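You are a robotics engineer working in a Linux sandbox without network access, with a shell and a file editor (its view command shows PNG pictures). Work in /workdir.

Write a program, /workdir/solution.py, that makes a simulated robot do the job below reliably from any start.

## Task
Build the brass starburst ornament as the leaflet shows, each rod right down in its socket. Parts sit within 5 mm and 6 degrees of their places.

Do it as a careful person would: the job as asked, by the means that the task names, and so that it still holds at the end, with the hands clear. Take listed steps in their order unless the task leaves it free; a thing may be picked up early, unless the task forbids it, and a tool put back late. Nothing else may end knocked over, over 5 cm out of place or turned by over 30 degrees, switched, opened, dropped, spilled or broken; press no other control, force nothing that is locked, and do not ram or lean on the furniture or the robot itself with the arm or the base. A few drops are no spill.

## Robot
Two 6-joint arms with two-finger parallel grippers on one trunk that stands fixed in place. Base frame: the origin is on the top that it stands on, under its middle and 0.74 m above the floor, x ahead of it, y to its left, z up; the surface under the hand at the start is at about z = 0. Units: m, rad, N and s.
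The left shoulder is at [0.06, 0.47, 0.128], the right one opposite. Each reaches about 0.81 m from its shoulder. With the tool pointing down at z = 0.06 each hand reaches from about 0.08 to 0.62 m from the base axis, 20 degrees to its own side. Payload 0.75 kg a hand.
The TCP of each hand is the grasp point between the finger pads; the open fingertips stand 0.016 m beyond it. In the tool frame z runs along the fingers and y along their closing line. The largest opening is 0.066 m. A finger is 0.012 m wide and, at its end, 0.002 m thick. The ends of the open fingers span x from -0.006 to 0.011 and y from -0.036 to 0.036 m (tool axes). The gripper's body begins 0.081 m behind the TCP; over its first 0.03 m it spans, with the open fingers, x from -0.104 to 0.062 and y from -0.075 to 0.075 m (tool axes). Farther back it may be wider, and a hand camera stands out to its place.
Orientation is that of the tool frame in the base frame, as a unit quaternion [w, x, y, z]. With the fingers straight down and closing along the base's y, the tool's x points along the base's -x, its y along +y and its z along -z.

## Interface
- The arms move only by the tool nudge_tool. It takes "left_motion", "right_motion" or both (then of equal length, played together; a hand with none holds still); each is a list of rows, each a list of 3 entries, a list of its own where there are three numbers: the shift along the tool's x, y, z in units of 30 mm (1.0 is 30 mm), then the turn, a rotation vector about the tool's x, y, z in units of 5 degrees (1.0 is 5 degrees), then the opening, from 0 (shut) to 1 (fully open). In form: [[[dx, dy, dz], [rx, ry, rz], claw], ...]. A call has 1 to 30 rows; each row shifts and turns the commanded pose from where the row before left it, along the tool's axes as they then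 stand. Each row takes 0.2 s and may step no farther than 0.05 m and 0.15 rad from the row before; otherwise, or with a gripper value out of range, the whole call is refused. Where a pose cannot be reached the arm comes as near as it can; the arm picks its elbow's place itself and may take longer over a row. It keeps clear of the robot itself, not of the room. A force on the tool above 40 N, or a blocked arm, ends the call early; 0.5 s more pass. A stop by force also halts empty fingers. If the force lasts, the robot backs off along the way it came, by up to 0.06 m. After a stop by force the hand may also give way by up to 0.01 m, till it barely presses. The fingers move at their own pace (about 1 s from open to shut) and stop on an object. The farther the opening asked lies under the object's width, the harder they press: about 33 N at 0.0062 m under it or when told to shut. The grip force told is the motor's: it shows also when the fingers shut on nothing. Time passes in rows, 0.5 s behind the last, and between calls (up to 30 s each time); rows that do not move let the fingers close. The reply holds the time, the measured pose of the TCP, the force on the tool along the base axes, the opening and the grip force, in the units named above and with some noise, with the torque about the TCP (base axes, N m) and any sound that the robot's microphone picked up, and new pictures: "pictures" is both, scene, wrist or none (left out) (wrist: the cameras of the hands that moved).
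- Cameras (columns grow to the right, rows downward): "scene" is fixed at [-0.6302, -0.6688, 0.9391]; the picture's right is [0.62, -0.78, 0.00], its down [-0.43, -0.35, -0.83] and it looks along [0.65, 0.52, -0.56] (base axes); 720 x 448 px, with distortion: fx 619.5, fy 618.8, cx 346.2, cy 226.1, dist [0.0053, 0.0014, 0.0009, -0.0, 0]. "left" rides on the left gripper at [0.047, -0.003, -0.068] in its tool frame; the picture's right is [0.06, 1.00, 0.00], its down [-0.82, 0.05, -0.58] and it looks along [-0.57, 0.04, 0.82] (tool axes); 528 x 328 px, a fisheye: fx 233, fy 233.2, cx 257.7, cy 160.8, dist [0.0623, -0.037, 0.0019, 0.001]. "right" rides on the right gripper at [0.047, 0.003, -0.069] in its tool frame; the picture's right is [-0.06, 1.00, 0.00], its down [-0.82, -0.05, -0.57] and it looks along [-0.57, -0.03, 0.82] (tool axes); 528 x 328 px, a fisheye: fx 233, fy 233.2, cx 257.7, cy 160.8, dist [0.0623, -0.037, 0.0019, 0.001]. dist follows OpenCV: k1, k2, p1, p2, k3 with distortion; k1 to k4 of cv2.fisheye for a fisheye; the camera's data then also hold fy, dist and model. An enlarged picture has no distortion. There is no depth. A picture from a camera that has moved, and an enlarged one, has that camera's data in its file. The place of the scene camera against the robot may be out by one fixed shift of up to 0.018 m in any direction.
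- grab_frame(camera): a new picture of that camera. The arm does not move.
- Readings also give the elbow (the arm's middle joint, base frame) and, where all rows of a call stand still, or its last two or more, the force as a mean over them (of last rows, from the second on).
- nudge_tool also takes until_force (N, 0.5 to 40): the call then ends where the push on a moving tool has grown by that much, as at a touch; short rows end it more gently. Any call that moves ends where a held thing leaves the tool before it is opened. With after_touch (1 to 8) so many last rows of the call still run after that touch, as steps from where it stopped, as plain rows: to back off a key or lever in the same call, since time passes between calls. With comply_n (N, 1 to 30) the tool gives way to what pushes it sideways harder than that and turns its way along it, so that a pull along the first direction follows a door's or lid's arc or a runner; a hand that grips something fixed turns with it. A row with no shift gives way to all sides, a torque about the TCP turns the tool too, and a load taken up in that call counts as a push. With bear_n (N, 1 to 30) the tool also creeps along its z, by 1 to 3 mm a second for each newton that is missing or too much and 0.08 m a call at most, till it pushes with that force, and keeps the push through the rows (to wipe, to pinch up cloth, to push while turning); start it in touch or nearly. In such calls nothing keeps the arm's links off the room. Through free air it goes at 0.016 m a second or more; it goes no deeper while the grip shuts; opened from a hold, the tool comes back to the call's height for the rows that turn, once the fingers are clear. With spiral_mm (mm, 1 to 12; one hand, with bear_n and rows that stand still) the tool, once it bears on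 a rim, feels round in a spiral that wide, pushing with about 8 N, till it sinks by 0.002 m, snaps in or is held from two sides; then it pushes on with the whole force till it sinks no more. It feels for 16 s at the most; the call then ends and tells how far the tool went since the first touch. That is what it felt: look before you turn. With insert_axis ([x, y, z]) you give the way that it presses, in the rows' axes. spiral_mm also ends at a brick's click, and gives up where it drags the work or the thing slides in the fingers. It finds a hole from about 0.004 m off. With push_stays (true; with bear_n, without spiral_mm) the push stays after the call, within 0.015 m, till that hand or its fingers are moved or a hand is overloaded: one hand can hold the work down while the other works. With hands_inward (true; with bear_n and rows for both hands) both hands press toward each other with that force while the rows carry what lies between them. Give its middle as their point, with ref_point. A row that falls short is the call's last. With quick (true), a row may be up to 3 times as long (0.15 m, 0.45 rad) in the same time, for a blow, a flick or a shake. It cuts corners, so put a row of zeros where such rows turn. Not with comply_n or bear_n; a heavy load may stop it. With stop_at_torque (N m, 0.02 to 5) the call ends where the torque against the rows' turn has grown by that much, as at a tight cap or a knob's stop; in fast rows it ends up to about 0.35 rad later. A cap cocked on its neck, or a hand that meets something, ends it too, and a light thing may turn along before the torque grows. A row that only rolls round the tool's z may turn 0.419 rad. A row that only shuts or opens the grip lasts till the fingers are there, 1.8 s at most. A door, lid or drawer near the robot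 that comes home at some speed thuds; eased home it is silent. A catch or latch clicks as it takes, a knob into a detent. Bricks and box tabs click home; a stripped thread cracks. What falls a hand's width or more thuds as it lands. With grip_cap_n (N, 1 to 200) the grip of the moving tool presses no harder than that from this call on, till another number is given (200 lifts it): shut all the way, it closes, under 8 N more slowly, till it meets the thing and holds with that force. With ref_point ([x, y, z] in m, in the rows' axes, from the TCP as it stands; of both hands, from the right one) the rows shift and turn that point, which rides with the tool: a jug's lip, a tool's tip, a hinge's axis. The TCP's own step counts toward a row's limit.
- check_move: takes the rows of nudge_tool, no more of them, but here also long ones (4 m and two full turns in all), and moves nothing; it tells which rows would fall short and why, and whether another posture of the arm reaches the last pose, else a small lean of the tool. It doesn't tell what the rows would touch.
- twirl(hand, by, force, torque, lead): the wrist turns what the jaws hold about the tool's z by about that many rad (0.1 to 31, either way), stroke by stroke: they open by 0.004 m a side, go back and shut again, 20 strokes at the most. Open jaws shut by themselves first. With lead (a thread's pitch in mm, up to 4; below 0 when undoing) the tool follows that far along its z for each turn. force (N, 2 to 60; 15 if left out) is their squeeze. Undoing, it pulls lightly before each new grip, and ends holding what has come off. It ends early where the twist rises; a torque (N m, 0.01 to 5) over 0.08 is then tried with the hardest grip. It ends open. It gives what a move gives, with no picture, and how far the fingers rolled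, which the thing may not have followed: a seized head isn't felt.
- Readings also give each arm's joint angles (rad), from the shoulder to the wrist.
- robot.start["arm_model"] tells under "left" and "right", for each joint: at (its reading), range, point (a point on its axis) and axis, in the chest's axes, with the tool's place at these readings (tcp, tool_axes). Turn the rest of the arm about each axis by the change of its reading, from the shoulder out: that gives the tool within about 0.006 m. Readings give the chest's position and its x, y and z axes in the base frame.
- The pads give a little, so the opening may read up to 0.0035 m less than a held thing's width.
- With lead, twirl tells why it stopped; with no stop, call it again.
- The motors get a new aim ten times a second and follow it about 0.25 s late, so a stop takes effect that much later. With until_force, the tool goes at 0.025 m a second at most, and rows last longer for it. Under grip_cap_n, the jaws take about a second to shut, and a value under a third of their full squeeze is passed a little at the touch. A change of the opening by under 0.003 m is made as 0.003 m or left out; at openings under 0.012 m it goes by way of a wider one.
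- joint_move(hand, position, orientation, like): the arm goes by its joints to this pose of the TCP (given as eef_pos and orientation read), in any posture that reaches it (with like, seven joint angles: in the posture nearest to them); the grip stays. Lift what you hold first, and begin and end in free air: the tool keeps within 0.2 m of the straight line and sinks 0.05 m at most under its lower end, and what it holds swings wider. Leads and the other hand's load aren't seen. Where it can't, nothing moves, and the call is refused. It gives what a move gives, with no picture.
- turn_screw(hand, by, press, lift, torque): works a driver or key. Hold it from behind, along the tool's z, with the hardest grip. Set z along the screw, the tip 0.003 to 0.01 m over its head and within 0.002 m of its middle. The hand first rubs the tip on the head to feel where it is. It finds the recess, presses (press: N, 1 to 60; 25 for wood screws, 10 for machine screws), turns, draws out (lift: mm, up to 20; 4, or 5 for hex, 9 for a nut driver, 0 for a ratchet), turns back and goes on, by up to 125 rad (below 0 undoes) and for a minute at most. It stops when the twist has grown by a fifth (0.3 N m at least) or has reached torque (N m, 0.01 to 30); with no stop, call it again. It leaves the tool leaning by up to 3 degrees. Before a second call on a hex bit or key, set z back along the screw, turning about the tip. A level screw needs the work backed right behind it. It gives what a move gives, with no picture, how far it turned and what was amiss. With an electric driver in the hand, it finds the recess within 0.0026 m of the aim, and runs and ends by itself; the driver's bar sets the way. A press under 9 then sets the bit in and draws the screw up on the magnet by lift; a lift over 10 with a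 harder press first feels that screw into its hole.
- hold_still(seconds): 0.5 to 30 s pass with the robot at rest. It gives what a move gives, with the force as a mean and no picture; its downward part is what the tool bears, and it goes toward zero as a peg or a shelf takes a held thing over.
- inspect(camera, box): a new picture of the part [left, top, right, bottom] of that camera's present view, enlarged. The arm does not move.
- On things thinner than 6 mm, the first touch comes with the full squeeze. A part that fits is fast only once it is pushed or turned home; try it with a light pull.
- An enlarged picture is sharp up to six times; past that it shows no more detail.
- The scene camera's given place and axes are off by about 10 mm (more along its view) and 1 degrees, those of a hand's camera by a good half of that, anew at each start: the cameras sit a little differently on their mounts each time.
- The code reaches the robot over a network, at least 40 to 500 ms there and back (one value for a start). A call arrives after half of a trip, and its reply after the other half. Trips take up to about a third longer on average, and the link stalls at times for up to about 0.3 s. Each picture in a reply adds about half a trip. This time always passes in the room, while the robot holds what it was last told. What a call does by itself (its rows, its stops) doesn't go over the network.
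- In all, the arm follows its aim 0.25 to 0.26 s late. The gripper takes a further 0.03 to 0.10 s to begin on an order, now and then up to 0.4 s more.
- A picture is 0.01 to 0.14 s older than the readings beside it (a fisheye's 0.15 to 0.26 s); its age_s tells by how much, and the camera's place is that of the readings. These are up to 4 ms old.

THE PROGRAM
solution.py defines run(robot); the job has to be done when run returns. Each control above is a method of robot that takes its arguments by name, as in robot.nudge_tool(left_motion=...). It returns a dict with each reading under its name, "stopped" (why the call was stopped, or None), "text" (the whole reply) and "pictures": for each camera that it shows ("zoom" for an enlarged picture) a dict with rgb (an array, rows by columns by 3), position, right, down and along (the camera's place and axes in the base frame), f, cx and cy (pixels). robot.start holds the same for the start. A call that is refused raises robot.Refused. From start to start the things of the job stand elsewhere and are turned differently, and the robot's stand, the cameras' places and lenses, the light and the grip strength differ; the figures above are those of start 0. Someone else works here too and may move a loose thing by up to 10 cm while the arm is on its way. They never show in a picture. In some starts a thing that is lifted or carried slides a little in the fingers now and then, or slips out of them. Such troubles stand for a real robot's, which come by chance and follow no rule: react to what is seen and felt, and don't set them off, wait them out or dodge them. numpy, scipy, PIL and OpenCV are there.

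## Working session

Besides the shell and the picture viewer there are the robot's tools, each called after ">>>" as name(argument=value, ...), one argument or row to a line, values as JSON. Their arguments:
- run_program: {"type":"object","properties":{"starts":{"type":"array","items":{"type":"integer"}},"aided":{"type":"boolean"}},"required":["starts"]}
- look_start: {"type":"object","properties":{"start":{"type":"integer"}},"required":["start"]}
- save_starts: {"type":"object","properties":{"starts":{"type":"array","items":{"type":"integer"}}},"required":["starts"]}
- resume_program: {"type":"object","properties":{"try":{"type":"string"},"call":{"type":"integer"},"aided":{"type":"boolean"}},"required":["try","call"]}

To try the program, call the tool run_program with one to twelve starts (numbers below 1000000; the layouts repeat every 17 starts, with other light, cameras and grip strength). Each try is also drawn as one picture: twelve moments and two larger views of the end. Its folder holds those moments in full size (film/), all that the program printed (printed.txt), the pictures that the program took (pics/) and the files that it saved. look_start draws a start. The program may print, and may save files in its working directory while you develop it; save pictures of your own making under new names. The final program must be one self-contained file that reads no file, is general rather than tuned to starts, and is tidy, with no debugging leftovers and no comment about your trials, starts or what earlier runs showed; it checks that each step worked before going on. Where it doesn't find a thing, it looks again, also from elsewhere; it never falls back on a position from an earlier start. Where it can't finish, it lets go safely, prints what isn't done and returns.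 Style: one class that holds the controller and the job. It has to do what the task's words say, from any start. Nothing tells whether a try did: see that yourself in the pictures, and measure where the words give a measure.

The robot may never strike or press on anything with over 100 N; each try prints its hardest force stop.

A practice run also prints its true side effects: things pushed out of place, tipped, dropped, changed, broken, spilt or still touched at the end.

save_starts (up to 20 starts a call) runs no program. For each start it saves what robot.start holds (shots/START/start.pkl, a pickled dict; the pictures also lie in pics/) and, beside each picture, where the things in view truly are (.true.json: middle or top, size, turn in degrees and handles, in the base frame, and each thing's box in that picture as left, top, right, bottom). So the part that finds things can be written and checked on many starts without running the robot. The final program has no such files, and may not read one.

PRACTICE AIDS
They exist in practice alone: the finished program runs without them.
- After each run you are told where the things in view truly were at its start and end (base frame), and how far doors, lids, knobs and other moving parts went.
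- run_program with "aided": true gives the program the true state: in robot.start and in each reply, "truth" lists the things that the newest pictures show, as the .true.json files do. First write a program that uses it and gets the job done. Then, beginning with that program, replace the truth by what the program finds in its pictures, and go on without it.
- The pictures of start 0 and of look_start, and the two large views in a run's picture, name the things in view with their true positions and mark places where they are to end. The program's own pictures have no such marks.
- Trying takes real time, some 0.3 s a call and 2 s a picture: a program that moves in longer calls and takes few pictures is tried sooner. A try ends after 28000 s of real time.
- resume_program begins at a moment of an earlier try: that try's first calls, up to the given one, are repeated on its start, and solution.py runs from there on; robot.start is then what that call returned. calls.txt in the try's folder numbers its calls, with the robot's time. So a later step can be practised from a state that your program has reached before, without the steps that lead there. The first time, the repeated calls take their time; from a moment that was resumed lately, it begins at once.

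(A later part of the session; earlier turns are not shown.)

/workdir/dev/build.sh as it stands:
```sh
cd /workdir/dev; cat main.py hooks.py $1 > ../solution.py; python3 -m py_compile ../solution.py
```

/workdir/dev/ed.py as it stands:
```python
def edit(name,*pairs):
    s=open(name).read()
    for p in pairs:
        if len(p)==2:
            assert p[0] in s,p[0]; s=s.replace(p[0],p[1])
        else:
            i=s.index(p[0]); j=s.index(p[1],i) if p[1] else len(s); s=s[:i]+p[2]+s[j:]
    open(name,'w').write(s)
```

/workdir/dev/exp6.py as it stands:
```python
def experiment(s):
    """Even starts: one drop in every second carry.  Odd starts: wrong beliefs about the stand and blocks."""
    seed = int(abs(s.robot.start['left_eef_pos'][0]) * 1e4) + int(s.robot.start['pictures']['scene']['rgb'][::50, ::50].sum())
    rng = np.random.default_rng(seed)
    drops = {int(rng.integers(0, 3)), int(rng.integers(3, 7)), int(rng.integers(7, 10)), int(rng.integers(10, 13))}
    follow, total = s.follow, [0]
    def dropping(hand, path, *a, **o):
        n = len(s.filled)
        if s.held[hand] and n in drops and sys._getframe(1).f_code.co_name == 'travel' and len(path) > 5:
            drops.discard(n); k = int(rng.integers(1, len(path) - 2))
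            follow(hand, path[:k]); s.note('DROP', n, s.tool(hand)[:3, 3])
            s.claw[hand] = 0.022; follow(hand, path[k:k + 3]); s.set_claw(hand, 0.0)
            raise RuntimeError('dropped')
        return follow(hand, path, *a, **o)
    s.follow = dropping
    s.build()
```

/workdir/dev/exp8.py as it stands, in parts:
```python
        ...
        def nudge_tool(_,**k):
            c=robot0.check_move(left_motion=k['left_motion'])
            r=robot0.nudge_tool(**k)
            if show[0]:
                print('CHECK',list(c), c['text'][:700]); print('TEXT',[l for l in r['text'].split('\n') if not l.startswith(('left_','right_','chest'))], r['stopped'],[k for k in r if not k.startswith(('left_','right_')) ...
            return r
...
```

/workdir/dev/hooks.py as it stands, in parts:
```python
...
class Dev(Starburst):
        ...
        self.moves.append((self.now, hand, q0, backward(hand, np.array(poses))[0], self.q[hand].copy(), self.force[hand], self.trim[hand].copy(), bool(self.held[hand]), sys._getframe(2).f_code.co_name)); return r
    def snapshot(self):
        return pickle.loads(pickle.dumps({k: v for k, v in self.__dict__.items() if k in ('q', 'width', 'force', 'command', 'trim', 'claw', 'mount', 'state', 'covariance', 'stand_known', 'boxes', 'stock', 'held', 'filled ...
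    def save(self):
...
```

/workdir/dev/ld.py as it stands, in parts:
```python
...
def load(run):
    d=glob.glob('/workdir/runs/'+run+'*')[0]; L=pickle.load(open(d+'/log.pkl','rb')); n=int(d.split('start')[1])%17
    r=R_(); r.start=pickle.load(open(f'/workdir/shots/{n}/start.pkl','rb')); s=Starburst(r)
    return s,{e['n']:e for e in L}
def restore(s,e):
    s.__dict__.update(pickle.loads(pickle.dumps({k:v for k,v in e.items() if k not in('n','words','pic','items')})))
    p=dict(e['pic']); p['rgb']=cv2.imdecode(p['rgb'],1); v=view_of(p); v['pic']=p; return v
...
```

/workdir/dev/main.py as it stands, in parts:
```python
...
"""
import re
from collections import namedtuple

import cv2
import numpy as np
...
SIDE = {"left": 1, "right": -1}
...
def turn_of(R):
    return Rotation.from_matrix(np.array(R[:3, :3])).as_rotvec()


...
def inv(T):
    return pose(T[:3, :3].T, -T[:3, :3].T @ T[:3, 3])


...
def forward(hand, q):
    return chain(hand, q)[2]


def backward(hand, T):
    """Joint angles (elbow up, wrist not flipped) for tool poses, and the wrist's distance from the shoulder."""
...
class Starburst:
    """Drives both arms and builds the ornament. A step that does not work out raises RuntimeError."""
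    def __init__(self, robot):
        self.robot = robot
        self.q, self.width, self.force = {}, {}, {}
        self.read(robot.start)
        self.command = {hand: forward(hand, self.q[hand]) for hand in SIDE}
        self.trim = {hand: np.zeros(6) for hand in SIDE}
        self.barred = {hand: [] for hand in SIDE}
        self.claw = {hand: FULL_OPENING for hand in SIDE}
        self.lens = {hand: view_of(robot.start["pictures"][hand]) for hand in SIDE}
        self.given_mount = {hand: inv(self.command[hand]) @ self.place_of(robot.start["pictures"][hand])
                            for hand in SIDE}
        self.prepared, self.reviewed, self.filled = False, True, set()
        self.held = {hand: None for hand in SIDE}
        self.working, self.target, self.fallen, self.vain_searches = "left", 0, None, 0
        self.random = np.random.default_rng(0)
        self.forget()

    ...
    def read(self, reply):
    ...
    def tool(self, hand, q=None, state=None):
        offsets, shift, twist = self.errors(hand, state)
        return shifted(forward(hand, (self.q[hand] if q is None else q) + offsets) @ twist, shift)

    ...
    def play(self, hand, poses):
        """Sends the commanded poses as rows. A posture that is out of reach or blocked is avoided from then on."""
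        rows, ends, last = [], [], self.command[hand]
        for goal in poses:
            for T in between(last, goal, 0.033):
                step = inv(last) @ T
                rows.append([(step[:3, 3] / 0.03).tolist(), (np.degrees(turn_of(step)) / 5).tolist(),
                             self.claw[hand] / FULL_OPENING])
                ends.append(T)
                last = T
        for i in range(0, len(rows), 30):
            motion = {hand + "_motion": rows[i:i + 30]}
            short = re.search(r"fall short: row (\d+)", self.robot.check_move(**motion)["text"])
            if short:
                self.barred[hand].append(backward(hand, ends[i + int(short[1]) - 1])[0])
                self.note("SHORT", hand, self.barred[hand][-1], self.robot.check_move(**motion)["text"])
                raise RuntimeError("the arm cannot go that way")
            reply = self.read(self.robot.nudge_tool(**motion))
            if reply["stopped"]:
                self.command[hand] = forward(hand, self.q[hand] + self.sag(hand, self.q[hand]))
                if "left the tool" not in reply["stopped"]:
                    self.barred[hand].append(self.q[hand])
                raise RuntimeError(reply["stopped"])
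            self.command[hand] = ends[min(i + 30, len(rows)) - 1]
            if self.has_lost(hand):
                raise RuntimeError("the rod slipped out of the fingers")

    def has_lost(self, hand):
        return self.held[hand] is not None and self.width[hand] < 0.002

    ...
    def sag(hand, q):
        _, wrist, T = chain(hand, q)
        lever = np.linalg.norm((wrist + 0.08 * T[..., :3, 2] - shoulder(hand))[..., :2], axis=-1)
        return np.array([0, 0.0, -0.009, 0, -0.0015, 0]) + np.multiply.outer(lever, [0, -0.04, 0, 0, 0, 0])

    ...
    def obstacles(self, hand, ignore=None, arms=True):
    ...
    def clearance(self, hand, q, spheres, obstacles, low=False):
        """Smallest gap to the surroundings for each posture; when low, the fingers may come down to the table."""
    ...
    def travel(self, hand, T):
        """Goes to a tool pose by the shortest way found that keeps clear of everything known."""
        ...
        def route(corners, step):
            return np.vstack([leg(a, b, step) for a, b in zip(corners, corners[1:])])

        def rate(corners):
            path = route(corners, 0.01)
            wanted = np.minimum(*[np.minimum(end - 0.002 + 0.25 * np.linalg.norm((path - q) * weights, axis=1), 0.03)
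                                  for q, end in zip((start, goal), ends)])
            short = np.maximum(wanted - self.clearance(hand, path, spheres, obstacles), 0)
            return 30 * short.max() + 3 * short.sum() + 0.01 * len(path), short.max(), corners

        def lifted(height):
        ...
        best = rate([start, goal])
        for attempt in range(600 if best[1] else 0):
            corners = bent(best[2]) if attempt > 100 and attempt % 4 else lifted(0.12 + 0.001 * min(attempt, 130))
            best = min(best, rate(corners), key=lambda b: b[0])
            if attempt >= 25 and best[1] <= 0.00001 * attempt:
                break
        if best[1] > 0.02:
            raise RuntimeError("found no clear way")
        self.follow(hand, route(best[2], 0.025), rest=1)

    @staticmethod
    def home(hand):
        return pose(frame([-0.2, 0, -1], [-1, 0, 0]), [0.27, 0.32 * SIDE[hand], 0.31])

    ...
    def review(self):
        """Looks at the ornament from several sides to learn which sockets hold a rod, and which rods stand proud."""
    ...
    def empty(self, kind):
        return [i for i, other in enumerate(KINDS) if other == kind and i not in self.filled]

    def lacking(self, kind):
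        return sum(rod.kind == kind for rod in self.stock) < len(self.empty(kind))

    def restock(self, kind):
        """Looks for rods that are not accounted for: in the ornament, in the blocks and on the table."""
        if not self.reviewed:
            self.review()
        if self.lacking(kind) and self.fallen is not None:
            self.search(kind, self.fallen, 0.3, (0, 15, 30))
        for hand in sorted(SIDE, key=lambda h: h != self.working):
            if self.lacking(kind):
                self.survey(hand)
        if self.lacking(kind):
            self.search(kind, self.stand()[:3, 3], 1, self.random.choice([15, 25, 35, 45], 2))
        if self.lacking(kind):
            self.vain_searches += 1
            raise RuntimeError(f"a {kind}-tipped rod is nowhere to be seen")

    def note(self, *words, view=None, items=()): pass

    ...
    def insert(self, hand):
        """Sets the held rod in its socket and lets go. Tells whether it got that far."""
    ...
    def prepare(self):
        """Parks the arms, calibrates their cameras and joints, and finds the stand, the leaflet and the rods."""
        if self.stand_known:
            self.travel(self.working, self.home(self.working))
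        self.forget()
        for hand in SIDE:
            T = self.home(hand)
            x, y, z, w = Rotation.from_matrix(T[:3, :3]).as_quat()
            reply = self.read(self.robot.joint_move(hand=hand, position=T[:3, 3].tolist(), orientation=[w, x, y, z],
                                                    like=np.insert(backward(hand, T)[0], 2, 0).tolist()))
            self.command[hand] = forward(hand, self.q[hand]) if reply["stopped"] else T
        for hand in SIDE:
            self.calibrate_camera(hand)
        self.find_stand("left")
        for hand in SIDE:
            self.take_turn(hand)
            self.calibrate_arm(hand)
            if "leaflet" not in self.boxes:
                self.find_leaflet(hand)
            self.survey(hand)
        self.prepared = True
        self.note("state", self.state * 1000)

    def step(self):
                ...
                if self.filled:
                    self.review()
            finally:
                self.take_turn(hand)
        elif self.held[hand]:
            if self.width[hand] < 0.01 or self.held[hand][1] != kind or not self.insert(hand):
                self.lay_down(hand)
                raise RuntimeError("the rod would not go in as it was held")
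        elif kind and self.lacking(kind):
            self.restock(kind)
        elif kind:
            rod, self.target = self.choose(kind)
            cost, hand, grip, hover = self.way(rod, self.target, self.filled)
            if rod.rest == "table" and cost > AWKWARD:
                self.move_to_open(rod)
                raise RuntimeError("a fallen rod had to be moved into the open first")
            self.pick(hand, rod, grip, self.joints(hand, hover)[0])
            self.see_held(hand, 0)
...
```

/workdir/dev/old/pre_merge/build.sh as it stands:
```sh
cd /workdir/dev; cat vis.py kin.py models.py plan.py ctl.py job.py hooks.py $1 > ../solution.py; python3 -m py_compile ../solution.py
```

```bash
cd /workdir/dev; cat > dv2.py <<'E'
exec(open('ld.py').read())
np.set_printoptions(precision=1,suppress=True,linewidth=220)
d=glob.glob('/workdir/runs/'+sys.argv[1]+'*')[0]; M=pickle.load(open(d+'/moves.pkl','rb')); a,b=map(float,sys.argv[2:4]); every=int(sys.argv[4])
for i,m in enumerate([m for m in M if a<m[0]<b]):
    if i%every: continue
    hand=m[1]; cmd=m[3][-1]; q=m[4]
    r=(cmd-Starburst.sag(hand,q)-q)*1000
    D=forward(hand,cmd-Starburst.sag(hand,q))@inv(forward(hand,q))
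    print(round(m[0]),hand[0],len(m[3]),m[-1][:6],'res',r,'trim',m[6]*1000,'q',np.round(q,2).tolist(),'dpos',(forward(hand,cmd-Starburst.sag(hand,q))[:3,3]-forward(hand,q)[:3,3])*1000)
E
python3 dv2.py 031_start305 1590 1790 1 | cut -c1-220
```

```text
1598 l 54 droppi res [ 3.  -5.5 17.6 -3.5  1.3 -3. ] trim [ 6.9  3.3 10.9 -1.  12.   4.8] q [0.29, -0.34, 2.22, 0.24, 1.3, -1.77] dpos [-5.4  1.5 -3.7]
1600 l 1 droppi res [ -1.1 -13.7   8.1  -2.1   1.3  -2.8] trim [ 6.9  3.3 10.9 -1.  12.   4.8] q [0.29, -0.34, 2.22, 0.23, 1.3, -1.76] dpos [-2.5  1.4  0.9]
1601 l 1 droppi res [ -2.8 -13.1   7.2  -2.6  -1.5 -10.3] trim [ 5.1 -1.5 10.5 -0.6  7.5 -0.5] q [0.29, -0.35, 2.22, 0.24, 1.3, -1.76] dpos [-1.5  1.6  0.9]
1602 l 1 droppi res [ -4.4 -14.9   7.   -2.9  -3.2  -4.1] trim [ 3.4 -3.5 10.2 -2.   3.8 -3.3] q [0.29, -0.35, 2.22, 0.23, 1.3, -1.77] dpos [-1.   2.   1.4]
1603 l 4 droppi res [ 7.9 -4.8 20.  -2.9 -6.8  7.1] trim [ 1.7 -5.5 10.  -1.5  1.1 -1.6] q [0.31, -0.31, 2.3, 0.25, 1.17, -1.77] dpos [-5.5  0.5 -4.4]
1605 l 2 droppi res [ 8.5 -3.1 18.  -7.7 -5.4  7.5] trim [ 1.7 -5.5 10.  -1.5  1.1 -1.6] q [0.32, -0.29, 2.33, 0.25, 1.12, -1.77] dpos [-5.3  1.2 -4.4]
1606 l 1 droppi res [  2.  -20.1  11.1  -6.   -2.9   3.5] trim [ 1.7 -5.5 10.  -1.5  1.1 -1.6] q [0.33, -0.29, 2.33, 0.25, 1.12, -1.77] dpos [-2.4  1.5  1.5]
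1607 l 1 droppi res [ -8.9 -14.4   5.8  -3.3  -0.1   1.5] trim [-0.4 -9.   9.6 -2.7 -0.1 -1.1] q [0.33, -0.3, 2.33, 0.24, 1.12, -1.77] dpos [-0.3  2.9  1.7]
1608 l 1 droppi res [-7.9 -0.7  6.6 -1.1 -0.   1.9] trim [-2.4 -8.   9.2 -2.   0.7 -0.7] q [0.32, -0.3, 2.33, 0.25, 1.12, -1.77] dpos [-1.1  2.5 -1.6]
1610 l 3 pick res [-8.  -4.5  7.8 -1.  -3.7  1.9] trim [-2.9 -8.1  9.1 -2.3 -0.3 -0.3] q [0.32, -0.29, 2.33, 0.25, 1.12, -1.77] dpos [-0.7  2.5 -1.1]
1612 l 10 droppi res [ -0.5 -19.8   4.   -5.6   0.4  -1.1] trim [-2.9 -8.1  9.1 -2.3 -0.3 -0.3] q [0.32, -0.35, 2.21, 0.23, 1.31, -1.72] dpos [-1.3  1.7  3.3]
1616 l 10 droppi res [ 4.8 -3.8  4.5  0.7 -0.9  6.9] trim [-2.9 -8.1  9.1 -2.3 -0.3 -0.3] q [0.35, -0.08, 1.84, 0.39, 1.55, -1.18] dpos [-1.9 -0.9 -0.1]
1617 l 3 droppi res [ 4.3 -2.3  5.3  2.5 -1.1  2.2] trim [-2.9 -8.1  9.1 -2.3 -0.3 -0.3] q [0.36, 0.0, 1.72, 0.44, 1.63, -0.99] dpos [-2.  -1.2 -0.5]
1622 l 7 droppi res [ -5.  -12.3  11.4   2.4  -6.6   2.9] trim [-2.9 -8.1  9.1 -2.3 -0.3 -0.3] q [0.25, 0.01, 1.48, 0.8, 1.8, -0.51] dpos [-1.3  1.5  1.2]
1633 l 34 droppi res [ 18.4  -2.9   8.8 -18.7   2.7  17.6] trim [-2.9 -8.1  9.1 -2.3 -0.3 -0.3] q [1.55, 0.05, 1.25, -0.48, 1.78, 1.44] dpos [-3.7  0.7  0.1]
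1639 l 15 droppi res [  4.4  -9.9  29.4 -10.2 -15.8   9.8] trim [-2.9 -8.1  9.1 -2.3 -0.3 -0.3] q [1.03, 0.16, 0.84, 0.05, 1.84, 2.65] dpos [-0.2  0.4 -4.2]
1645 l 13 droppi res [-2.1 -2.8 25.7 -3.6 -2.5 -4.8] trim [-2.9 -8.1  9.1 -2.3 -0.3 -0.3] q [0.55, 0.27, 1.14, 0.19, 1.92, 2.19] dpos [-2.3  3.1 -5.7]
1657 l 40 droppi res [13.   7.4 10.9 -2.9 -6.6 14.9] trim [-2.9 -8.1  9.1 -2.3 -0.3 -0.3] q [1.51, 0.33, 1.37, -0.24, 1.84, 2.25] dpos [-4.2  0.  -5.5]
1671 l 50 droppi res [ 1.3 -4.7 16.1 -1.9 -0.7 -9.8] trim [-2.9 -8.1  9.1 -2.3 -0.3 -0.3] q [0.2, -0.47, 2.27, 0.51, 1.52, -0.68] dpos [-4.1  0.9 -3.6]
1689 l 63 droppi res [ 5.4 17.7 15.3 -4.1  2.8 23.6] trim [-2.9 -8.1  9.1 -2.3 -0.3 -0.3] q [2.25, -0.13, 2.23, -0.54, 1.57, 1.63] dpos [ 2.4  3.5 -5.3]
1696 l 15 droppi res [ 5.8  5.4  7.2 -0.5 -0.9  7.5] trim [-2.9 -8.1  9.1 -2.3 -0.3 -0.3] q [1.72, -0.13, 1.9, -0.37, 1.69, 0.13] dpos [-1.2  1.  -3.1]
1708 l 35 droppi res [ 7.1 -3.  24.8 -8.6 -6.6 -8.4] trim [-2.9 -8.1  9.1 -2.3 -0.3 -0.3] q [0.51, -0.1, 1.85, 0.49, 1.65, 1.24] dpos [-4.9  2.2 -6.4]
1726 l 53 droppi res [ -0.7  -2.9  23.2 -13.6  -4.4   7.3] trim [-2.9 -8.1  9.1 -2.3 -0.3 -0.3] q [1.55, -0.24, 2.47, -0.48, 0.93, 1.19] dpos [ 1.7  7.  -4.2]
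1727 l 1 droppi res [ 2.1  4.8 23.6 -7.9 -4.1  9.5] trim [-2.9 -8.1  9.1 -2.3 -0.3 -0.3] q [1.54, -0.24, 2.47, -0.48, 0.92, 1.14] dpos [ 0.2  7.8 -6.4]
1728 l 1 droppi res [ 15.6   6.   25.2 -13.9  -3.5  26.9] trim [ 1.8 -5.4 12.6 -5.5 -1.4  6.7] q [1.54, -0.24, 2.47, -0.48, 0.92, 1.14] dpos [-1.9  7.3 -6.7]
1729 l 1 droppi res [ 20.2   7.9  22.1 -17.3   1.1  28.2] trim [ 6.5 -3.5 15.2 -8.7 -1.7 12. ] q [1.54, -0.24, 2.48, -0.48, 0.92, 1.14] dpos [-2.2  6.7 -6. ]
1731 l 4 droppi res [  4.7   9.3  24.  -22.1  -4.7  35. ] trim [ 11.2  -1.6  14.9 -12.   -0.1  12. ] q [1.49, -0.15, 2.52, -0.54, 0.78, 1.18] dpos [ 0.6  8.3 -6.3]
1732 l 1 droppi res [ 10.3   7.1  25.4 -22.7  -5.2  35.7] trim [ 11.2  -1.6  14.9 -12.   -0.1  12. ] q [1.49, -0.14, 2.52, -0.55, 0.78, 1.18] dpos [-0.7  8.  -6. ]
1733 l 1 droppi res [ 13.5   3.7  23.9 -17.3  -3.3  28.7] trim [ 11.4  -1.   16.4 -12.   -1.8  12. ] q [1.49, -0.14, 2.52, -0.55, 0.78, 1.19] dpos [-1.9  7.4 -5.2]
1734 l 1 droppi res [  0.6   9.9  23.9 -17.9  -5.   31.8] trim [ 11.9  -0.8  16.4 -12.   -1.8  12. ] q [1.48, -0.12, 2.53, -0.57, 0.75, 1.2] dpos [ 0.7  9.1 -6.5]
1735 l 1 droppi res [  3.8   9.9  16.1 -17.3  -1.6  31.8] trim [ 11.9  -0.8  16.4 -12.   -1.8  12. ] q [1.48, -0.12, 2.53, -0.57, 0.74, 1.2] dpos [ 0.4  6.2 -4.8]
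1736 l 1 droppi res [  5.3   7.8  14.6 -15.2   0.4  31.8] trim [ 10.    0.8  16.2 -12.   -1.   12. ] q [1.48, -0.12, 2.53, -0.57, 0.75, 1.2] dpos [ 0.   5.7 -4.1]
1737 l 1 droppi res [ 10.5  -2.   15.  -17.4  -2.2  31.8] trim [  9.8   0.6  16.1 -12.   -0.9  12. ] q [1.48, -0.11, 2.53, -0.57, 0.75, 1.2] dpos [-1.   3.7 -1.9]
1738 l 1 droppi res [ 15.7  -3.8  15.2 -20.1  -2.4  31.8] trim [ 10.6   0.2  16.  -12.   -1.7  12. ] q [1.48, -0.11, 2.53, -0.57, 0.75, 1.2] dpos [-1.9  3.  -1.4]
1740 l 3 droppi res [  4.1  11.8  22.5 -21.7  -2.6  36.6] trim [ 11.5  -0.2  15.9 -12.   -1.4  12. ] q [1.47, -0.1, 2.54, -0.58, 0.73, 1.21] dpos [ 0.4  8.7 -6.3]
1741 l 3 pick res [  3.9  10.6  21.4 -14.5  -2.5  26.6] trim [ 11.5  -0.2  15.9 -12.   -1.4  12. ] q [1.47, -0.1, 2.54, -0.59, 0.73, 1.22] dpos [-0.4  8.5 -6.2]
1744 l 10 droppi res [ 10.1  -8.8   8.7 -12.9   0.3  19.6] trim [ 11.5  -0.2  15.9 -12.   -1.4  12. ] q [1.47, -0.25, 2.46, -0.48, 0.92, 1.04] dpos [-0.7  1.3  0.6]
1754 l 19 droppi res [ 18.   15.5   3.3 -10.2  18.3   9.2] trim [ 11.5  -0.2  15.9 -12.   -1.4  12. ] q [1.81, 0.12, 2.28, -1.57, 1.08, -0.91] dpos [-5.  -0.1 -2.8]
1758 l 12 droppi res [ 4.4 14.8  3.   1.  22.9  8.5] trim [ 11.5  -0.2  15.9 -12.   -1.4  12. ] q [1.74, 0.25, 2.32, -1.98, 1.5, -1.21] dpos [-1.   1.8 -2.3]
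1759 l 1 droppi res [ 0.8 -4.  20.3 -0.8 14.5  2.6] trim [ 11.5  -0.2  15.9 -12.   -1.4  12. ] q [1.74, 0.24, 2.32, -1.98, 1.48, -1.23] dpos [ 0.9  5.9 -0.8]
1760 l 1 droppi res [ 2.2 15.5 10.1  1.7 25.   6.9] trim [ 8.3  1.6 15.5 -7.4  7.3  9.4] q [1.74, 0.24, 2.32, -1.98, 1.48, -1.23] dpos [ 0.3  3.9 -3.9]
1762 l 1 droppi res [ 2.  18.   4.4  4.1 28.  15.7] trim [ 7.4  4.8 14.4 -3.9 12.  10.3] q [1.74, 0.24, 2.32, -1.98, 1.48, -1.23] dpos [ 0.5  3.1 -3.3]
1762 l 1 droppi res [ 5.1 19.4  3.5  7.3 27.8 16.6] trim [ 6.7  7.6 13.2 -0.9 12.  11.1] q [1.73, 0.24, 2.32, -1.98, 1.48, -1.23] dpos [-0.5  2.9 -3.9]
1764 l 1 droppi res [13.9 14.9  5.9  3.6 22.7 17.5] trim [ 7.6  9.8 12.1  2.2 12.  12. ] q [1.73, 0.25, 2.32, -1.97, 1.49, -1.23] dpos [-4.3  1.6 -3.3]
1764 l 1 droppi res [14.8  0.3 18.9 -1.3 23.9 13.5] trim [ 8.7  8.6 12.7  1.9 12.  12. ] q [1.73, 0.25, 2.32, -1.97, 1.48, -1.23] dpos [-4.5  4.6 -0.3]
1765 l 1 droppi res [15.   4.5 17.2 -1.8 22.9  4.4] trim [ 9.6  8.2 13.3  0.6 12.  10.9] q [1.73, 0.25, 2.32, -1.97, 1.48, -1.23] dpos [-4.7  3.8 -1.6]
1766 l 1 droppi res [15.3  5.1 10.6  0.1 23.5  9.3] trim [10.4  7.8 13.1  0.4 12.   9.8] q [1.73, 0.25, 2.32, -1.97, 1.48, -1.24] dpos [-4.9  2.6 -0.4]
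1768 l 1 droppi res [ 1.8 19.2 20.8 -4.3 22.8 16.5] trim [11.   7.7 12.7  0.5 12.  11.6] q [1.73, 0.25, 2.32, -1.97, 1.49, -1.22] dpos [ 0.1  5.1 -7.5]
1768 l 1 droppi res [ 3.8 19.1 15.1 -1.3 22.6 12. ] trim [ 8.6  9.7 13.  -0.9 12.  12. ] q [1.73, 0.25, 2.33, -1.98, 1.49, -1.22] dpos [-0.6  4.  -6.5]
1769 l 1 droppi res [ 7.1 17.2 11.4  3.2 22.9  7.1] trim [ 8.4 10.6 12.8 -0.1 12.  11.3] q [1.73, 0.25, 2.33, -1.98, 1.49, -1.22] dpos [-1.5  3.5 -5.3]
1770 l 1 droppi res [ 6.5  7.6 10.9  4.  24.   6.5] trim [ 8.1 10.4 12.7  0.7 12.  10.6] q [1.73, 0.25, 2.33, -1.98, 1.48, -1.22] dpos [-1.1  4.2 -1.6]
1771 l 1 droppi res [ 6.3  6.7 10.5  4.8 23.9  5.8] trim [ 7.9 10.  12.5  1.5 12.  10. ] q [1.73, 0.25, 2.33, -1.98, 1.48, -1.22] dpos [-1.   4.2 -1.3]
1772 l 1 droppi res [ 6.3  6.8 10.6  0.6 24.   5.1] trim [ 7.7  9.7 12.3  2.4 12.   9.3] q [1.73, 0.25, 2.33, -1.97, 1.48, -1.22] dpos [-1.4  3.7 -0.9]
1773 l 1 droppi res [ 6.8  5.7 10.4 -1.7 19.   4.5] trim [ 7.5  9.3 12.1  0.7 12.   8.6] q [1.73, 0.25, 2.33, -1.98, 1.49, -1.22] dpos [-1.9  2.8 -1.1]
1774 l 1 droppi res [ 7.4  5.5 11.2 -0.2 19.   3.8] trim [ 7.5  9.  12.   0.5 12.   7.9] q [1.73, 0.25, 2.33, -1.98, 1.49, -1.22] dpos [-2.   3.1 -1.3]
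1775 l 1 droppi res [ 7.4  5.8 11.6 -0.2 19.   3.1] trim [ 7.5  8.6 11.9  0.3 12.   7.3] q [1.73, 0.25, 2.32, -1.98, 1.49, -1.22] dpos [-2.   3.2 -1.5]
1776 l 1 droppi res [ 7.4  5.8 12.5 -0.2 19.   4.4] trim [ 7.5  8.4 12.   0.2 12.   6.6] q [1.73, 0.25, 2.32, -1.98, 1.49, -1.22] dpos [-2.   3.4 -1.7]
1777 l 1 droppi res [ 7.4  5.6 12.8 -0.2 19.   9. ] trim [ 7.5  8.1 12.   0.1 12.   6.9] q [1.73, 0.25, 2.32, -1.98, 1.49, -1.22] dpos [-2.   3.5 -1.7]
1778 l 1 droppi res [ 7.4  5.6 13.8 -0.1 19.   9.3] trim [ 7.5  7.9 12.2  0.1 12.   7.3] q [1.73, 0.25, 2.32, -1.98, 1.49, -1.22] dpos [-1.9  3.7 -2. ]
1779 l 1 droppi res [ 7.4  5.4 13.8 -0.3 18.9  9.6] trim [ 7.5  7.6 12.4  0.  12.   7.6] q [1.73, 0.25, 2.32, -1.98, 1.49, -1.22] dpos [-1.9  3.7 -1.9]
1780 l 1 droppi res [ 8.2  5.4 13.4 -0.1 19.1 10. ] trim [ 7.4  7.4 12.5 -0.1 12.   7.9] q [1.72, 0.25, 2.32, -1.98, 1.49, -1.22] dpos [-2.2  3.5 -1.8]
1782 l 4 droppi res [-0.9 19.8 19.6  2.5 22.  20.4] trim [ 7.8  7.2 12.6 -0.  12.   8.3] q [1.71, 0.25, 2.34, -2.0, 1.49, -1.21] dpos [ 1.7  6.1 -8.1]
1783 l 3 droppi res [-1.6 20.5 20.8 10.9 22.2 19.6] trim [ 7.8  7.2 12.6 -0.  12.   8.3] q [1.71, 0.26, 2.34, -2.01, 1.49, -1.2] dpos [ 2.9  7.7 -9.4]
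1784 l 3 droppi res [21.5 -3.1  2.2 10.1 23.6  0.1] trim [ 11.5  -0.2  15.9 -12.   -1.4  12. ] q [1.73, 0.24, 2.33, -2.0, 1.46, -1.23] dpos [-6.5  1.8  3.6]
1790 l 19 droppi res [ 7.7  2.5 18.3 -5.8 17.6 20.8] trim [ 11.5  -0.2  15.9 -12.   -1.4  12. ] q [1.84, 0.14, 2.31, -1.44, 1.31, -1.95] dpos [ 0.1  5.3 -1.2]
```

```bash
cd /workdir/dev; cat > dv3.py <<'E'
exec(open('ld.py').read())
np.set_printoptions(precision=1,suppress=True,linewidth=220)
for d in sorted(glob.glob('/workdir/runs/'+sys.argv[1]+'*')):
    try: M=pickle.load(open(d+'/moves.pkl','rb'))
    except Exception: continue
    print('==',d[-14:])
    for hand in SIDE:
        out=[]
        W=float(sys.argv[2])
        for t0 in np.arange(0,M[-1][0],W):
            ms=[m for m in M if m[1]==hand and t0<=m[0]<t0+W]
            if len(ms)<6: continue
            r=np.array([turn_of(forward(hand,m[3][-1]-Starburst.sag(hand,m[4]))@inv(forward(hand,m[4]))) for m in ms])
            out.append(f'{t0:.0f}:'+','.join(f'{x:.0f}' for x in r.mean(0)*1000))
        print(hand[0],' '.join(out))
E
python3 dv3.py 031_start305 60; python3 dv3.py 031_start30[1-4] 150;  head -3 /workdir/runs/031_start305/calls.txt | cut -c1-300; awk -F'[ :]+' '{print}' /workdir/runs/031_start305/calls.txt | grep -E " 16[1-9][0-9]\.[0-9]" | grep -v check | cut -c1-130 | head -50
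```

```text
== s/031_start305
l 0:0,2,-2 60:2,-3,2 180:0,-2,4 240:0,1,-0 300:4,2,-0 360:3,6,2 420:-6,-4,2 540:4,3,-2 600:3,1,2 660:5,-3,-3 780:6,1,-4 840:5,0,1 900:12,1,3 960:8,-9,2 1020:-0,4,-2 1500:7,-2,-2 1560:4,-8,1 1620:4,-2,2 1680:13,-8,4 1740:3,-13,4 1800:1,-14,1 1860:4,-14,1 1920:1,-13,3 1980:11,-11,4 2040:4,-13,5 2100:-6,-9,-1 2160:-8,-11,-2 2220:-6,-11,-0 2280:4,-4,4 2340:-1,-3,-1 2400:-1,-2,-2
r 0:-2,3,1 120:4,1,1 1020:8,9,-0 1080:-2,-4,-3 1140:2,1,2 1200:2,2,-2 1260:5,1,1 1320:1,-1,0 1380:5,-2,1 1440:7,-4,-0
== s/031_start301
l 0:2,1,-0 150:-3,2,1 300:3,1,1 450:0,6,2 1050:2,1,5 1200:1,6,4
r 0:-2,1,1 150:-3,2,1 450:0,0,-1 600:3,1,-2 750:-4,2,-5 900:-4,3,-5
== s/031_start302
l 0:2,-0,-1 150:3,4,-2 300:-0,3,-2 450:-2,0,-2 600:-1,0,-1 750:-3,-3,1 1200:2,-10,0 1350:-4,-2,0 1500:-4,-4,2
r 0:-3,1,1 750:-5,4,3 900:-4,5,3 1050:0,5,4 1200:-1,-1,0
== s/031_start303
l 0:1,2,2 150:3,-2,1 300:2,-2,3 450:-4,3,0 600:2,0,3 1050:3,7,1 1200:-3,-2,0 1350:-10,5,2
r 0:-2,2,2 150:2,1,2 600:-0,0,0 750:1,5,2 900:4,5,3 1050:-0,6,0
== s/031_start304
l 0:1,1,1 150:-8,-3,-0 300:1,-2,-1 450:-1,4,-1 600:-6,8,-4 750:-5,6,-1 1650:-9,6,-2 1800:-4,-2,-1 1950:-7,-1,-3 2100:-11,5,-4
r 0:-1,4,-0 150:1,1,-3 750:6,5,0 900:0,-1,-2 1050:3,-3,-4 1200:6,-2,-1 1350:4,1,-1 1500:10,0,-4 1650:7,6,-3
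1 1.2 s joint_move
2 3.0 s joint_move
3 3.1 s check_move
1304 1612.3 s nudge_tool
1305 1612.4 s inspect
1307 1615.9 s nudge_tool
1309 1617.2 s nudge_tool
1311 1619.0 s nudge_tool
1312 1620.1 s hold_still
1313 1620.2 s grab_frame
1315 1622.5 s nudge_tool
1316 1622.6 s inspect
1317 1622.9 s inspect
1319 1631.4 s nudge_tool
1321 1632.9 s nudge_tool
1322 1633.1 s inspect
1323 1633.4 s inspect
1325 1639.4 s nudge_tool
1326 1639.5 s inspect
1327 1639.8 s inspect
1329 1645.3 s nudge_tool
1330 1645.5 s inspect
1332 1654.0 s nudge_tool
1334 1656.7 s nudge_tool
1335 1656.8 s inspect
1337 1666.5 s nudge_tool
1339 1671.3 s nudge_tool
1340 1671.4 s inspect
1342 1681.0 s nudge_tool
1344 1687.7 s nudge_tool
1346 1689.1 s nudge_tool
1347 1689.2 s inspect
1349 1696.0 s nudge_tool
1350 1696.2 s inspect
```

```bash
cd /workdir/dev; cat > ../solution.py <<'E'
def run(robot):
    z=[[0,0,0],[0,0,0],1]
    for rows in ([z],[[[0.3,0,0],[0,0,0],1]],[[[30,0,0],[0,0,0],1]]):
        r=robot.check_move(left_motion=rows); print({k:v for k,v in r.items() if k!='pictures'})
    r=robot.nudge_tool(left_motion=[z]); print(r['text']); print(r.keys())
E
cat exp10.py | cut -c1-200 | head -30; grep -n " 17[0-9][0-9]\.[0-9] s nudge" /workdir/runs/031_start305/calls.txt | head -12
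```

```text
import base64
SNAP=pickle.loads(base64.b64decode(b'gASVTSQAAAAAAAB9lCiMAXGUfZQojARsZWZ0lIwWbnVtcHkuX2NvcmUubXVsdGlhcnJheZSMDF9yZWNvbnN0cnVjdJSTlIwFbnVtcHmUjAduZGFycmF5lJOUSwCFlEMBYpSHlFKUKEsBSwaFlGgHjAVkdHlwZZSTlIw
def experiment(s):
    s.__dict__.update(SNAP); s.build()
def run(robot):
    class R:
        start=dict(robot.start, pictures={h: dict(p, rgb=np.zeros((328,528,3),np.uint8)) for h,p in PICS.items()})
        def __getattr__(_,k): return getattr(robot,k)
    job=Dev(R())
    try: experiment(job)
    except Exception: print(traceback.format_exc(),file=job.file,flush=True); print(traceback.format_exc()[-300:])
    job.save()
1352:1352 1706.8 s nudge_tool
1354:1354 1708.5 s nudge_tool
1357:1357 1720.3 s nudge_tool
1359:1359 1725.7 s nudge_tool
1362:1362 1727.2 s nudge_tool
1364:1364 1728.2 s nudge_tool
1366:1366 1729.3 s nudge_tool
1368:1368 1730.9 s nudge_tool
1371:1371 1732.5 s nudge_tool
1373:1373 1733.4 s nudge_tool
1375:1375 1734.4 s nudge_tool
1377:1377 1735.3 s nudge_tool
```

>>> resume_program(
  try="031_start305",
  call=2,
)

```text
start 305: the program ran to its end; ended at 4 s after 4 calls; force stops 0; side effects: none; picture: runs/032_start305/film.png
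truly, at the start (base frame, m): starburst stand middle [0.295, 0.102, 0.076], turned 170.0 degrees; long gold-tipped rod middle [0.331, 0.364, 0.083], turned -82.0 degrees; black-tipped rod middle [0.264, 0.411, 0.071], turned -82.0 degrees; black-tipped rod middle [0.279, 0.3, 0.071], turned -82.0 degrees; black-tipped rod middle [0.346, 0.253, 0.071], turned -82.0 degrees; black-tipped rod middle [0.237, -0.286, 0.071], turned -93.0 degrees; black-tipped rod middle [0.3, -0.233, 0.071], turned -93.0 degrees; black-tipped rod middle [0.294, -0.345, 0.071], turned -93.0 degrees; short white-tipped rod middle [0.272, 0.356, 0.058], turned -82.0 degrees; short white-tipped rod middle [0.324, 0.419, 0.058], turned -82.0 degrees; short white-tipped rod middle [0.339, 0.308, 0.058], turned -82.0 degrees; short white-tipped rod middle [0.24, -0.23, 0.058], turned -93.0 degrees; short white-tipped rod middle [0.231, -0.398, 0.058], turned -93.0 degrees; short white-tipped rod middle [0.297, -0.289, 0.058], turned -93.0 degrees; oak rod block middle [0.305, 0.332, 0.02], turned -82.0 degrees; starburst leaflet middle [0.543, 0.406, 0.133], turned -89.0 degrees
truly, at the end (base frame, m): starburst stand middle [0.295, 0.102, 0.076], turned 170.0 degrees; long gold-tipped rod middle [0.331, 0.364, 0.083], turned -82.0 degrees; black-tipped rod middle [0.264, 0.411, 0.071], turned -82.0 degrees; black-tipped rod middle [0.279, 0.3, 0.071], turned -82.0 degrees; black-tipped rod middle [0.346, 0.253, 0.071], turned -82.0 degrees; black-tipped rod middle [0.237, -0.286, 0.071], turned -93.0 degrees; black-tipped rod middle [0.3, -0.233, 0.071], turned -93.0 degrees; black-tipped rod middle [0.294, -0.345, 0.071], turned -93.0 degrees; short white-tipped rod middle [0.272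, 0.356, 0.058], turned -82.0 degrees; short white-tipped rod middle [0.324, 0.419, 0.058], turned -82.0 degrees; short white-tipped rod middle [0.339, 0.308, 0.058], turned -82.0 degrees; short white-tipped rod middle [0.24, -0.23, 0.058], turned -93.0 degrees; short white-tipped rod middle [0.231, -0.398, 0.058], turned -93.0 degrees; short white-tipped rod middle [0.297, -0.289, 0.058], turned -93.0 degrees; oak rod block middle [0.265, -0.315, 0.02], turned -93.0 degrees; oak rod block middle [0.305, 0.332, 0.02], turned -82.0 degrees
{'stopped': None, 'text': 'every row is in reach', 'every row is in reach': ''}
{'stopped': None, 'text': 'every row is in reach', 'every row is in reach': ''}
{'stopped': None, 'text': 'left hand would fall short: row 1 (row 1: joint 5 at its end (1 is at the shoulder); short by 0.326 m and 0.0 rad; no clear posture reaches the last pose from here)', 'left hand would fall short': 'row 1 (row 1: joint 5 at its end (1 is at the shoulder); short by 0.326 m and 0.0 rad; no clear posture reaches the last pose from here)'}
time_s: 4.2
left_eef_pos: [0.2725, 0.3176, 0.305]
left_orientation: [-0.105, -0.003, 0.994, 0.006]
left_force: [2.2, -1.4, 1.6]
left_mean force: [1.72, -1.14, 1.38]
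left_torque: [-0.02, -0.03, 0.06]
left_grip_width: 0.0659
left_grasp_force: 0.1
left_joint angles: [0.546, -0.18, 0.0, 1.527, 0.108, 1.977, 0.585]
left_elbow: [0.0641, 0.4669, 0.4338]
right_eef_pos: [0.2719, -0.3175, 0.3051]
right_orientation: [-0.105, 0.001, 0.994, -0.007]
right_force: [1.7, 0.2, 1.3]
right_mean force: [1.62, 1.18, 0.84]
right_torque: [-0.03, -0.04, -0.03]
right_grip_width: 0.0659
right_grasp_force: 0.0
right_joint angles: [0.548, -0.18, 0.0, 1.527, 0.106, 1.979, 0.583]
right_elbow: [0.0639, -0.4671, 0.4341]
left joints allow a turn about the tool's z of: [3.491, -2.443]
chest position: [0.0001, 0.0002, 0.1278]
chest axes: [[1.0, 0.0, 0.0], [0.0, 1.0, 0.0], [0.0, 0.0, 1.0]]
dict_keys(['stopped', 'text', 'time_s', 'left_eef_pos', 'left_orientation', 'left_force', 'left_mean force', 'left_torque', 'left_grip_width', 'left_grasp_force', 'left_joint angles', 'left_elbow', 'right_eef_pos', 'right_orientation', 'right_force', 'right_mean force', 'right_torque', 'right_grip_width', 'right_grasp_force', 'right_joint angles', 'right_elbow', "left joints allow a turn about the tool's z of", 'chest position', 'chest axes', 'pictures'])
```

```bash
cd /workdir/dev; cat > mk.py <<'E'
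exec(open('ld.py').read())
M=pickle.load(open('/workdir/runs/031_start305/moves.pkl','rb'))
m=[m for m in M if abs(m[0]-1733.4)<0.2][0]
open('exp11.py','w').write(f'''
CMD=np.array({m[3][-1].tolist()})
def run(robot):
    hand='left'
    def show(tag,r):
        q=np.delete(np.asarray(r['left_joint angles']),2); print(tag,r['time_s'],(CMD-Starburst.sag(hand,q)-q)*1000, r['left_force'], r['stopped'])
    claw=robot.start['left_grip_width']/0.066
    show('start',robot.start); print(robot.start['text'])
    show('hold',robot.hold_still(seconds=1))
    T=forward(hand,CMD); x,y,z,w=Rotation.from_matrix(T[:3,:3]).as_quat()
    for i in range(2):
        r=robot.joint_move(hand=hand,position=T[:3,3].tolist(),orientation=[w,x,y,z],like=np.insert(CMD,2,0).tolist()); show('jm',r)
        show('wiggle',robot.nudge_tool(left_motion=[[[0,0,-0.3],[0,0,0.3],claw],[[0,0,0.3],[0,0,-0.3],claw]]))
    print(r['text'])
''')
E
python3 mk.py; sh build.sh exp11.py; python3 -m py_compile ../solution.py
```

```text
(no output)
```

>>> resume_program(
  try="031_start305",
  call=1373,
)

```text
start 305: the program ran to its end; ended at 1739 s after 5 calls; force stops 0; side effects: none; picture: runs/033_start305/film.png
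truly, at the start (base frame, m): starburst stand middle [0.295, 0.102, 0.076], turned 170.0 degrees; long gold-tipped rod middle [0.331, 0.364, 0.083], turned -82.0 degrees; black-tipped rod middle [0.264, 0.411, 0.071], turned -82.0 degrees; black-tipped rod middle [0.279, 0.3, 0.071], turned -82.0 degrees; black-tipped rod middle [0.346, 0.253, 0.071], turned -82.0 degrees; black-tipped rod middle [0.237, -0.286, 0.071], turned -93.0 degrees; black-tipped rod middle [0.3, -0.233, 0.071], turned -93.0 degrees; black-tipped rod middle [0.294, -0.345, 0.071], turned -93.0 degrees; short white-tipped rod middle [0.272, 0.356, 0.058], turned -82.0 degrees; short white-tipped rod middle [0.324, 0.419, 0.058], turned -82.0 degrees; short white-tipped rod middle [0.339, 0.308, 0.058], turned -82.0 degrees; short white-tipped rod middle [0.24, -0.23, 0.058], turned -93.0 degrees; short white-tipped rod middle [0.231, -0.398, 0.058], turned -93.0 degrees; short white-tipped rod middle [0.297, -0.289, 0.058], turned -93.0 degrees; oak rod block middle [0.305, 0.332, 0.02], turned -82.0 degrees; starburst leaflet middle [0.543, 0.406, 0.133], turned -89.0 degrees
truly, at the end (base frame, m): starburst stand middle [0.295, 0.102, 0.076], turned 170.0 degrees; long gold-tipped rod middle [0.297, 0.103, 0.204], turned -106.0 degrees; black-tipped rod middle [0.281, 0.14, 0.182], turned -144.0 degrees; black-tipped rod middle [0.334, 0.094, 0.182], turned 86.0 degrees; black-tipped rod middle [0.321, 0.133, 0.182], turned 113.0 degrees; black-tipped rod middle [0.308, 0.064, 0.182], turned -68.0 degrees; black-tipped rod middle [0.269, 0.071, 0.182], turned -48.0 degrees; black-tipped rod middle [0.256, 0.11, 0.182], turned 176.0 degrees; short white-tipped rod middle [0.197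, 0.218, 0.006], turned 50.0 degrees; short white-tipped rod middle [0.322, 0.42, 0.058], turned -82.0 degrees; short white-tipped rod middle [0.339, 0.308, 0.058], turned -82.0 degrees; short white-tipped rod middle [0.284, 0.044, 0.149], turned -140.0 degrees; short white-tipped rod middle [0.34, 0.063, 0.149], turned -143.0 degrees; short white-tipped rod middle [0.249, 0.141, 0.149], turned -118.0 degrees; oak rod block middle [0.305, 0.332, 0.02], turned -82.0 degrees; oak rod block middle [0.265, -0.315, 0.02], turned -93.0 degrees
start 1733.4 [ 12.53   2.95  23.21 -17.95  -2.91  28.73] [-0.4, 0.3, 1.8] None
time_s: 1733.4
left_eef_pos: [0.152, 0.2419, 0.0309]
left_orientation: [0.182, 0.337, 0.922, 0.052]
left_force: [-0.4, 0.3, 1.8]
left_torque: [0.06, 0.0, -0.03]
left_grip_width: 0.0221
left_grasp_force: 0.1
left_joint angles: [1.491, -0.141, 0.0, 2.524, -0.55, 0.778, 1.189]
left_elbow: [0.0611, 0.4539, 0.4328]
right_eef_pos: [0.2704, -0.3187, 0.3166]
right_orientation: [-0.115, 0.032, 0.993, 0.02]
right_force: [0.0, 0.4, 0.5]
right_torque: [0.02, 0.01, 0.0]
right_grip_width: 0.0659
right_grasp_force: 0.1
right_joint angles: [0.508, -0.187, 0.0, 1.497, 0.168, 2.005, 0.628]
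right_elbow: [0.062, -0.469, 0.434]
left joints allow a turn about the tool's z of: [4.189, -1.745]
chest position: [0.0001, 0.0002, 0.1278]
chest axes: [[1.0, 0.0, 0.0], [0.0, 1.0, 0.0], [0.0, 0.0, 1.0]]
hold 1735.0 [ 12.53   2.95  23.21 -17.95  -2.91  28.73] [0.7, 0.2, 1.4] None
jm 1735.9 [ 7.53  2.84 11.21 -7.95  2.09  7.73] [0.2, -1.3, 1.5] None
wiggle 1736.9 [-0.47  9.8   9.21 -3.95 -2.91  9.73] [0.0, 0.0, 0.6] None
jm 1737.8 [-0.47  8.8   8.21 -2.95  0.09  7.73] [0.4, -0.3, 0.8] None
wiggle 1738.8 [-2.47  9.79  8.21 -5.95 -1.91 13.73] [-0.9, -0.4, 1.5] None
time_s: 1737.8
left_eef_pos: [0.1497, 0.2451, 0.0287]
left_orientation: [0.186, 0.341, 0.92, 0.053]
left_force: [0.4, -0.3, 0.8]
left_torque: [0.04, 0.01, -0.01]
left_grip_width: 0.0221
left_grasp_force: 0.0
left_joint angles: [1.504, -0.147, 0.0, 2.539, -0.565, 0.775, 1.21]
left_elbow: [0.061, 0.4551, 0.4341]
right_eef_pos: [0.2704, -0.3187, 0.3166]
right_orientation: [-0.115, 0.032, 0.993, 0.02]
right_force: [-0.7, 0.6, 0.5]
right_torque: [-0.01, 0.01, 0.0]
right_grip_width: 0.0659
right_grasp_force: 0.0
right_joint angles: [0.508, -0.187, 0.0, 1.497, 0.168, 2.005, 0.628]
right_elbow: [0.062, -0.469, 0.434]
chest position: [0.0001, 0.0002, 0.1278]
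chest axes: [[1.0, 0.0, 0.0], [0.0, 1.0, 0.0], [0.0, 0.0, 1.0]]
```

```bash
cd /workdir/dev; cp main.py main_031.py; cat > e34.py <<'E'
from ed import edit
edit('main.py',
('''import re
from collections import namedtuple
''','''import re
from collections import namedtuple
from contextlib import suppress
'''),
('''    def has_lost(self, hand):''','''    def anchor(self, hand, T):
        """Commands a pose outright: rows are only steps, and their sum can drift from what the robot has."""
        x, y, z, w = Rotation.from_matrix(T[:3, :3]).as_quat()
        reply = self.read(self.robot.joint_move(hand=hand, position=T[:3, 3].tolist(), orientation=[w, x, y, z],
                                                like=np.insert(backward(hand, T)[0], 2, 0).tolist()))
        self.command[hand] = forward(hand, self.q[hand]) if reply["stopped"] else T

    def has_lost(self, hand):'''),
('''            path = route(corners, 0.01)
''','''            path = route(corners, 0.004)
'''),
('''            short = np.maximum(wanted - self.clearance(hand, path, spheres, obstacles), 0)
            return 30 * short.max() + 3 * short.sum() + 0.01 * len(path), short.max(), corners
''','''            gap = self.clearance(hand, path, spheres, obstacles)
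            short = np.maximum(wanted - gap, 0) + 0.02 * (gap < min(ends.min() - 0.003, 0.001))
            return 30 * short.max() + 1.2 * short.sum() + 0.004 * len(path), short.max(), corners
'''),
('''        self.follow(hand, route(best[2], 0.025), rest=1)
''','''        self.note("travel", hand, attempt if best[1] else 0, best[1] * 1000, ends * 1000)
        self.follow(hand, route(best[2], 0.025), rest=1)
        if spare > 0.015 and ends[1] > 0.028:
            with suppress(self.robot.Refused):
                self.anchor(hand, self.command[hand])
'''),
('''            T = self.home(hand)
            x, y, z, w = Rotation.from_matrix(T[:3, :3]).as_quat()
            reply = self.read(self.robot.joint_move(hand=hand, position=T[:3, 3].tolist(), orientation=[w, x, y, z],
                                                    like=np.insert(backward(hand, T)[0], 2, 0).tolist()))
            self.command[hand] = forward(hand, self.q[hand]) if reply["stopped"] else T
''','''            self.anchor(hand, self.home(hand))
'''),
('''        self.working, self.target, self.fallen, self.vain_searches = "left", 0, None, 0
''','''        self.working, self.target = "left", 0
        self.fallen, self.unfound, self.vain_searches = None, 0, 0
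'''),
('''    def lacking(self, kind):
        return sum(rod.kind == kind for rod in self.stock) < len(self.empty(kind))
''','''    def lacking(self, kind):
        return max(len(self.empty(kind)) - sum(rod.kind == kind for rod in self.stock), 0)
'''),
('''        if not self.reviewed:
            self.review()
        if self.lacking(kind) and self.fallen''','''        before = self.lacking(kind)
        if not self.reviewed:
            self.review()
        if self.lacking(kind) and self.fallen'''),
('''        if self.lacking(kind):
            self.vain_searches += 1
''','''        self.unfound = self.lacking(kind)
        if self.unfound >= before:
            self.vain_searches += 1
'''),
('''        elif kind and self.lacking(kind):
''','''        elif kind and self.lacking(kind) > min(self.unfound, len(self.empty(kind)) - 1):
'''),
)
edit('hooks.py',
('''    def snapshot(self):''','''    def anchor(self, hand, T):
        q0, t0 = self.q[hand].copy(), self.now
        try: super().anchor(hand, T)
        except Exception as e: self.note('ANCHOR REFUSED', e); raise
        self.note('anchor', hand, self.now - t0, np.round((self.q[hand] - q0) * 1000))
    def snapshot(self):'''),
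("'vain_searches')","'vain_searches', 'unfound')"))
E
python3 e34.py; python3 final.py /tmp/x.py; grep -n "vain_searches\|unfound" main.py | cut -c1-150; cat > t209b.py <<'E'
exec(open('ld.py').read())
s,L=load('031_start209'); M=pickle.load(open('/workdir/runs/031_start209/moves.pkl','rb'))
hand='left'
for seed in range(6):
    v=restore(s,L[35]); s.random=np.random.default_rng(seed); goal=s.tool(hand,L[36]['q'][hand])
    def follow(hand,path,rest=0):
        P=np.vstack([s.q[hand],path]); P=np.vstack([a+np.outer(np.arange(20)/20,b-a) for a,b in zip(P,P[1:])])
        print('len',len(path),'min gap',s.clearance(hand,P,s.load(hand),s.obstacles(hand)).min()*1000)
    s.follow=follow; s.anchor=lambda *a:None; s.note=lambda *a,**k:print(*a); s.robot.Refused=KeyError
    t=time.time(); s.travel(hand,goal); print(time.time()-t)
E
python3 t209b.py
```

```text
unused const _
1740 lines; over 120: []
706:        self.fallen, self.unfound, self.vain_searches = None, 0, 0
1379:        self.unfound = self.lacking(kind)
1380:        if self.unfound >= before:
1381:            self.vain_searches += 1
1712:        if self.vain_searches == SEARCHES:
1730:        elif kind and self.lacking(kind) > min(self.unfound, len(self.empty(kind)) - 1):
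travel left 430 2.951715166957712 [12.92 41.36]
len 40 min gap 12.922595959994842
9.200565099716187
travel left 599 7.24627004599538 [12.92 41.36]
len 40 min gap 12.922595959994842
12.309276580810547
travel left 599 8.811286367129176 [12.92 41.36]
len 38 min gap 12.922595959994842
13.889494895935059
travel left 599 7.949886867561457 [12.92 41.36]
len 37 min gap 12.28156984718054
10.865128517150879
travel left 593 5.922860172947013 [12.92 41.36]
len 39 min gap 12.56673129336066
13.598636150360107
travel left 599 8.272984331987864 [12.92 41.36]
len 38 min gap 12.481743792413443
12.066583395004272
```

```bash
cd /workdir/dev; cat > e35.py <<'E'
from ed import edit
edit('main.py',
('''        self.command[hand] = forward(hand, self.q[hand]) if reply["stopped"] else T
''','''        self.command[hand] = self.halted(hand) if reply["stopped"] else T

    def halted(self, hand):
        """The commanded pose after a stop."""
        return forward(hand, self.q[hand] + self.sag(hand, self.q[hand]))
'''),
('''                self.command[hand] = forward(hand, self.q[hand] + self.sag(hand, self.q[hand]))
''','''                self.command[hand] = self.halted(hand)
'''))
E
python3 e35.py; python3 final.py /tmp/x.py; sh build.sh exp6.py; python3 -m py_compile ../solution.py
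```

```text
unused const _
1744 lines; over 120: []
```

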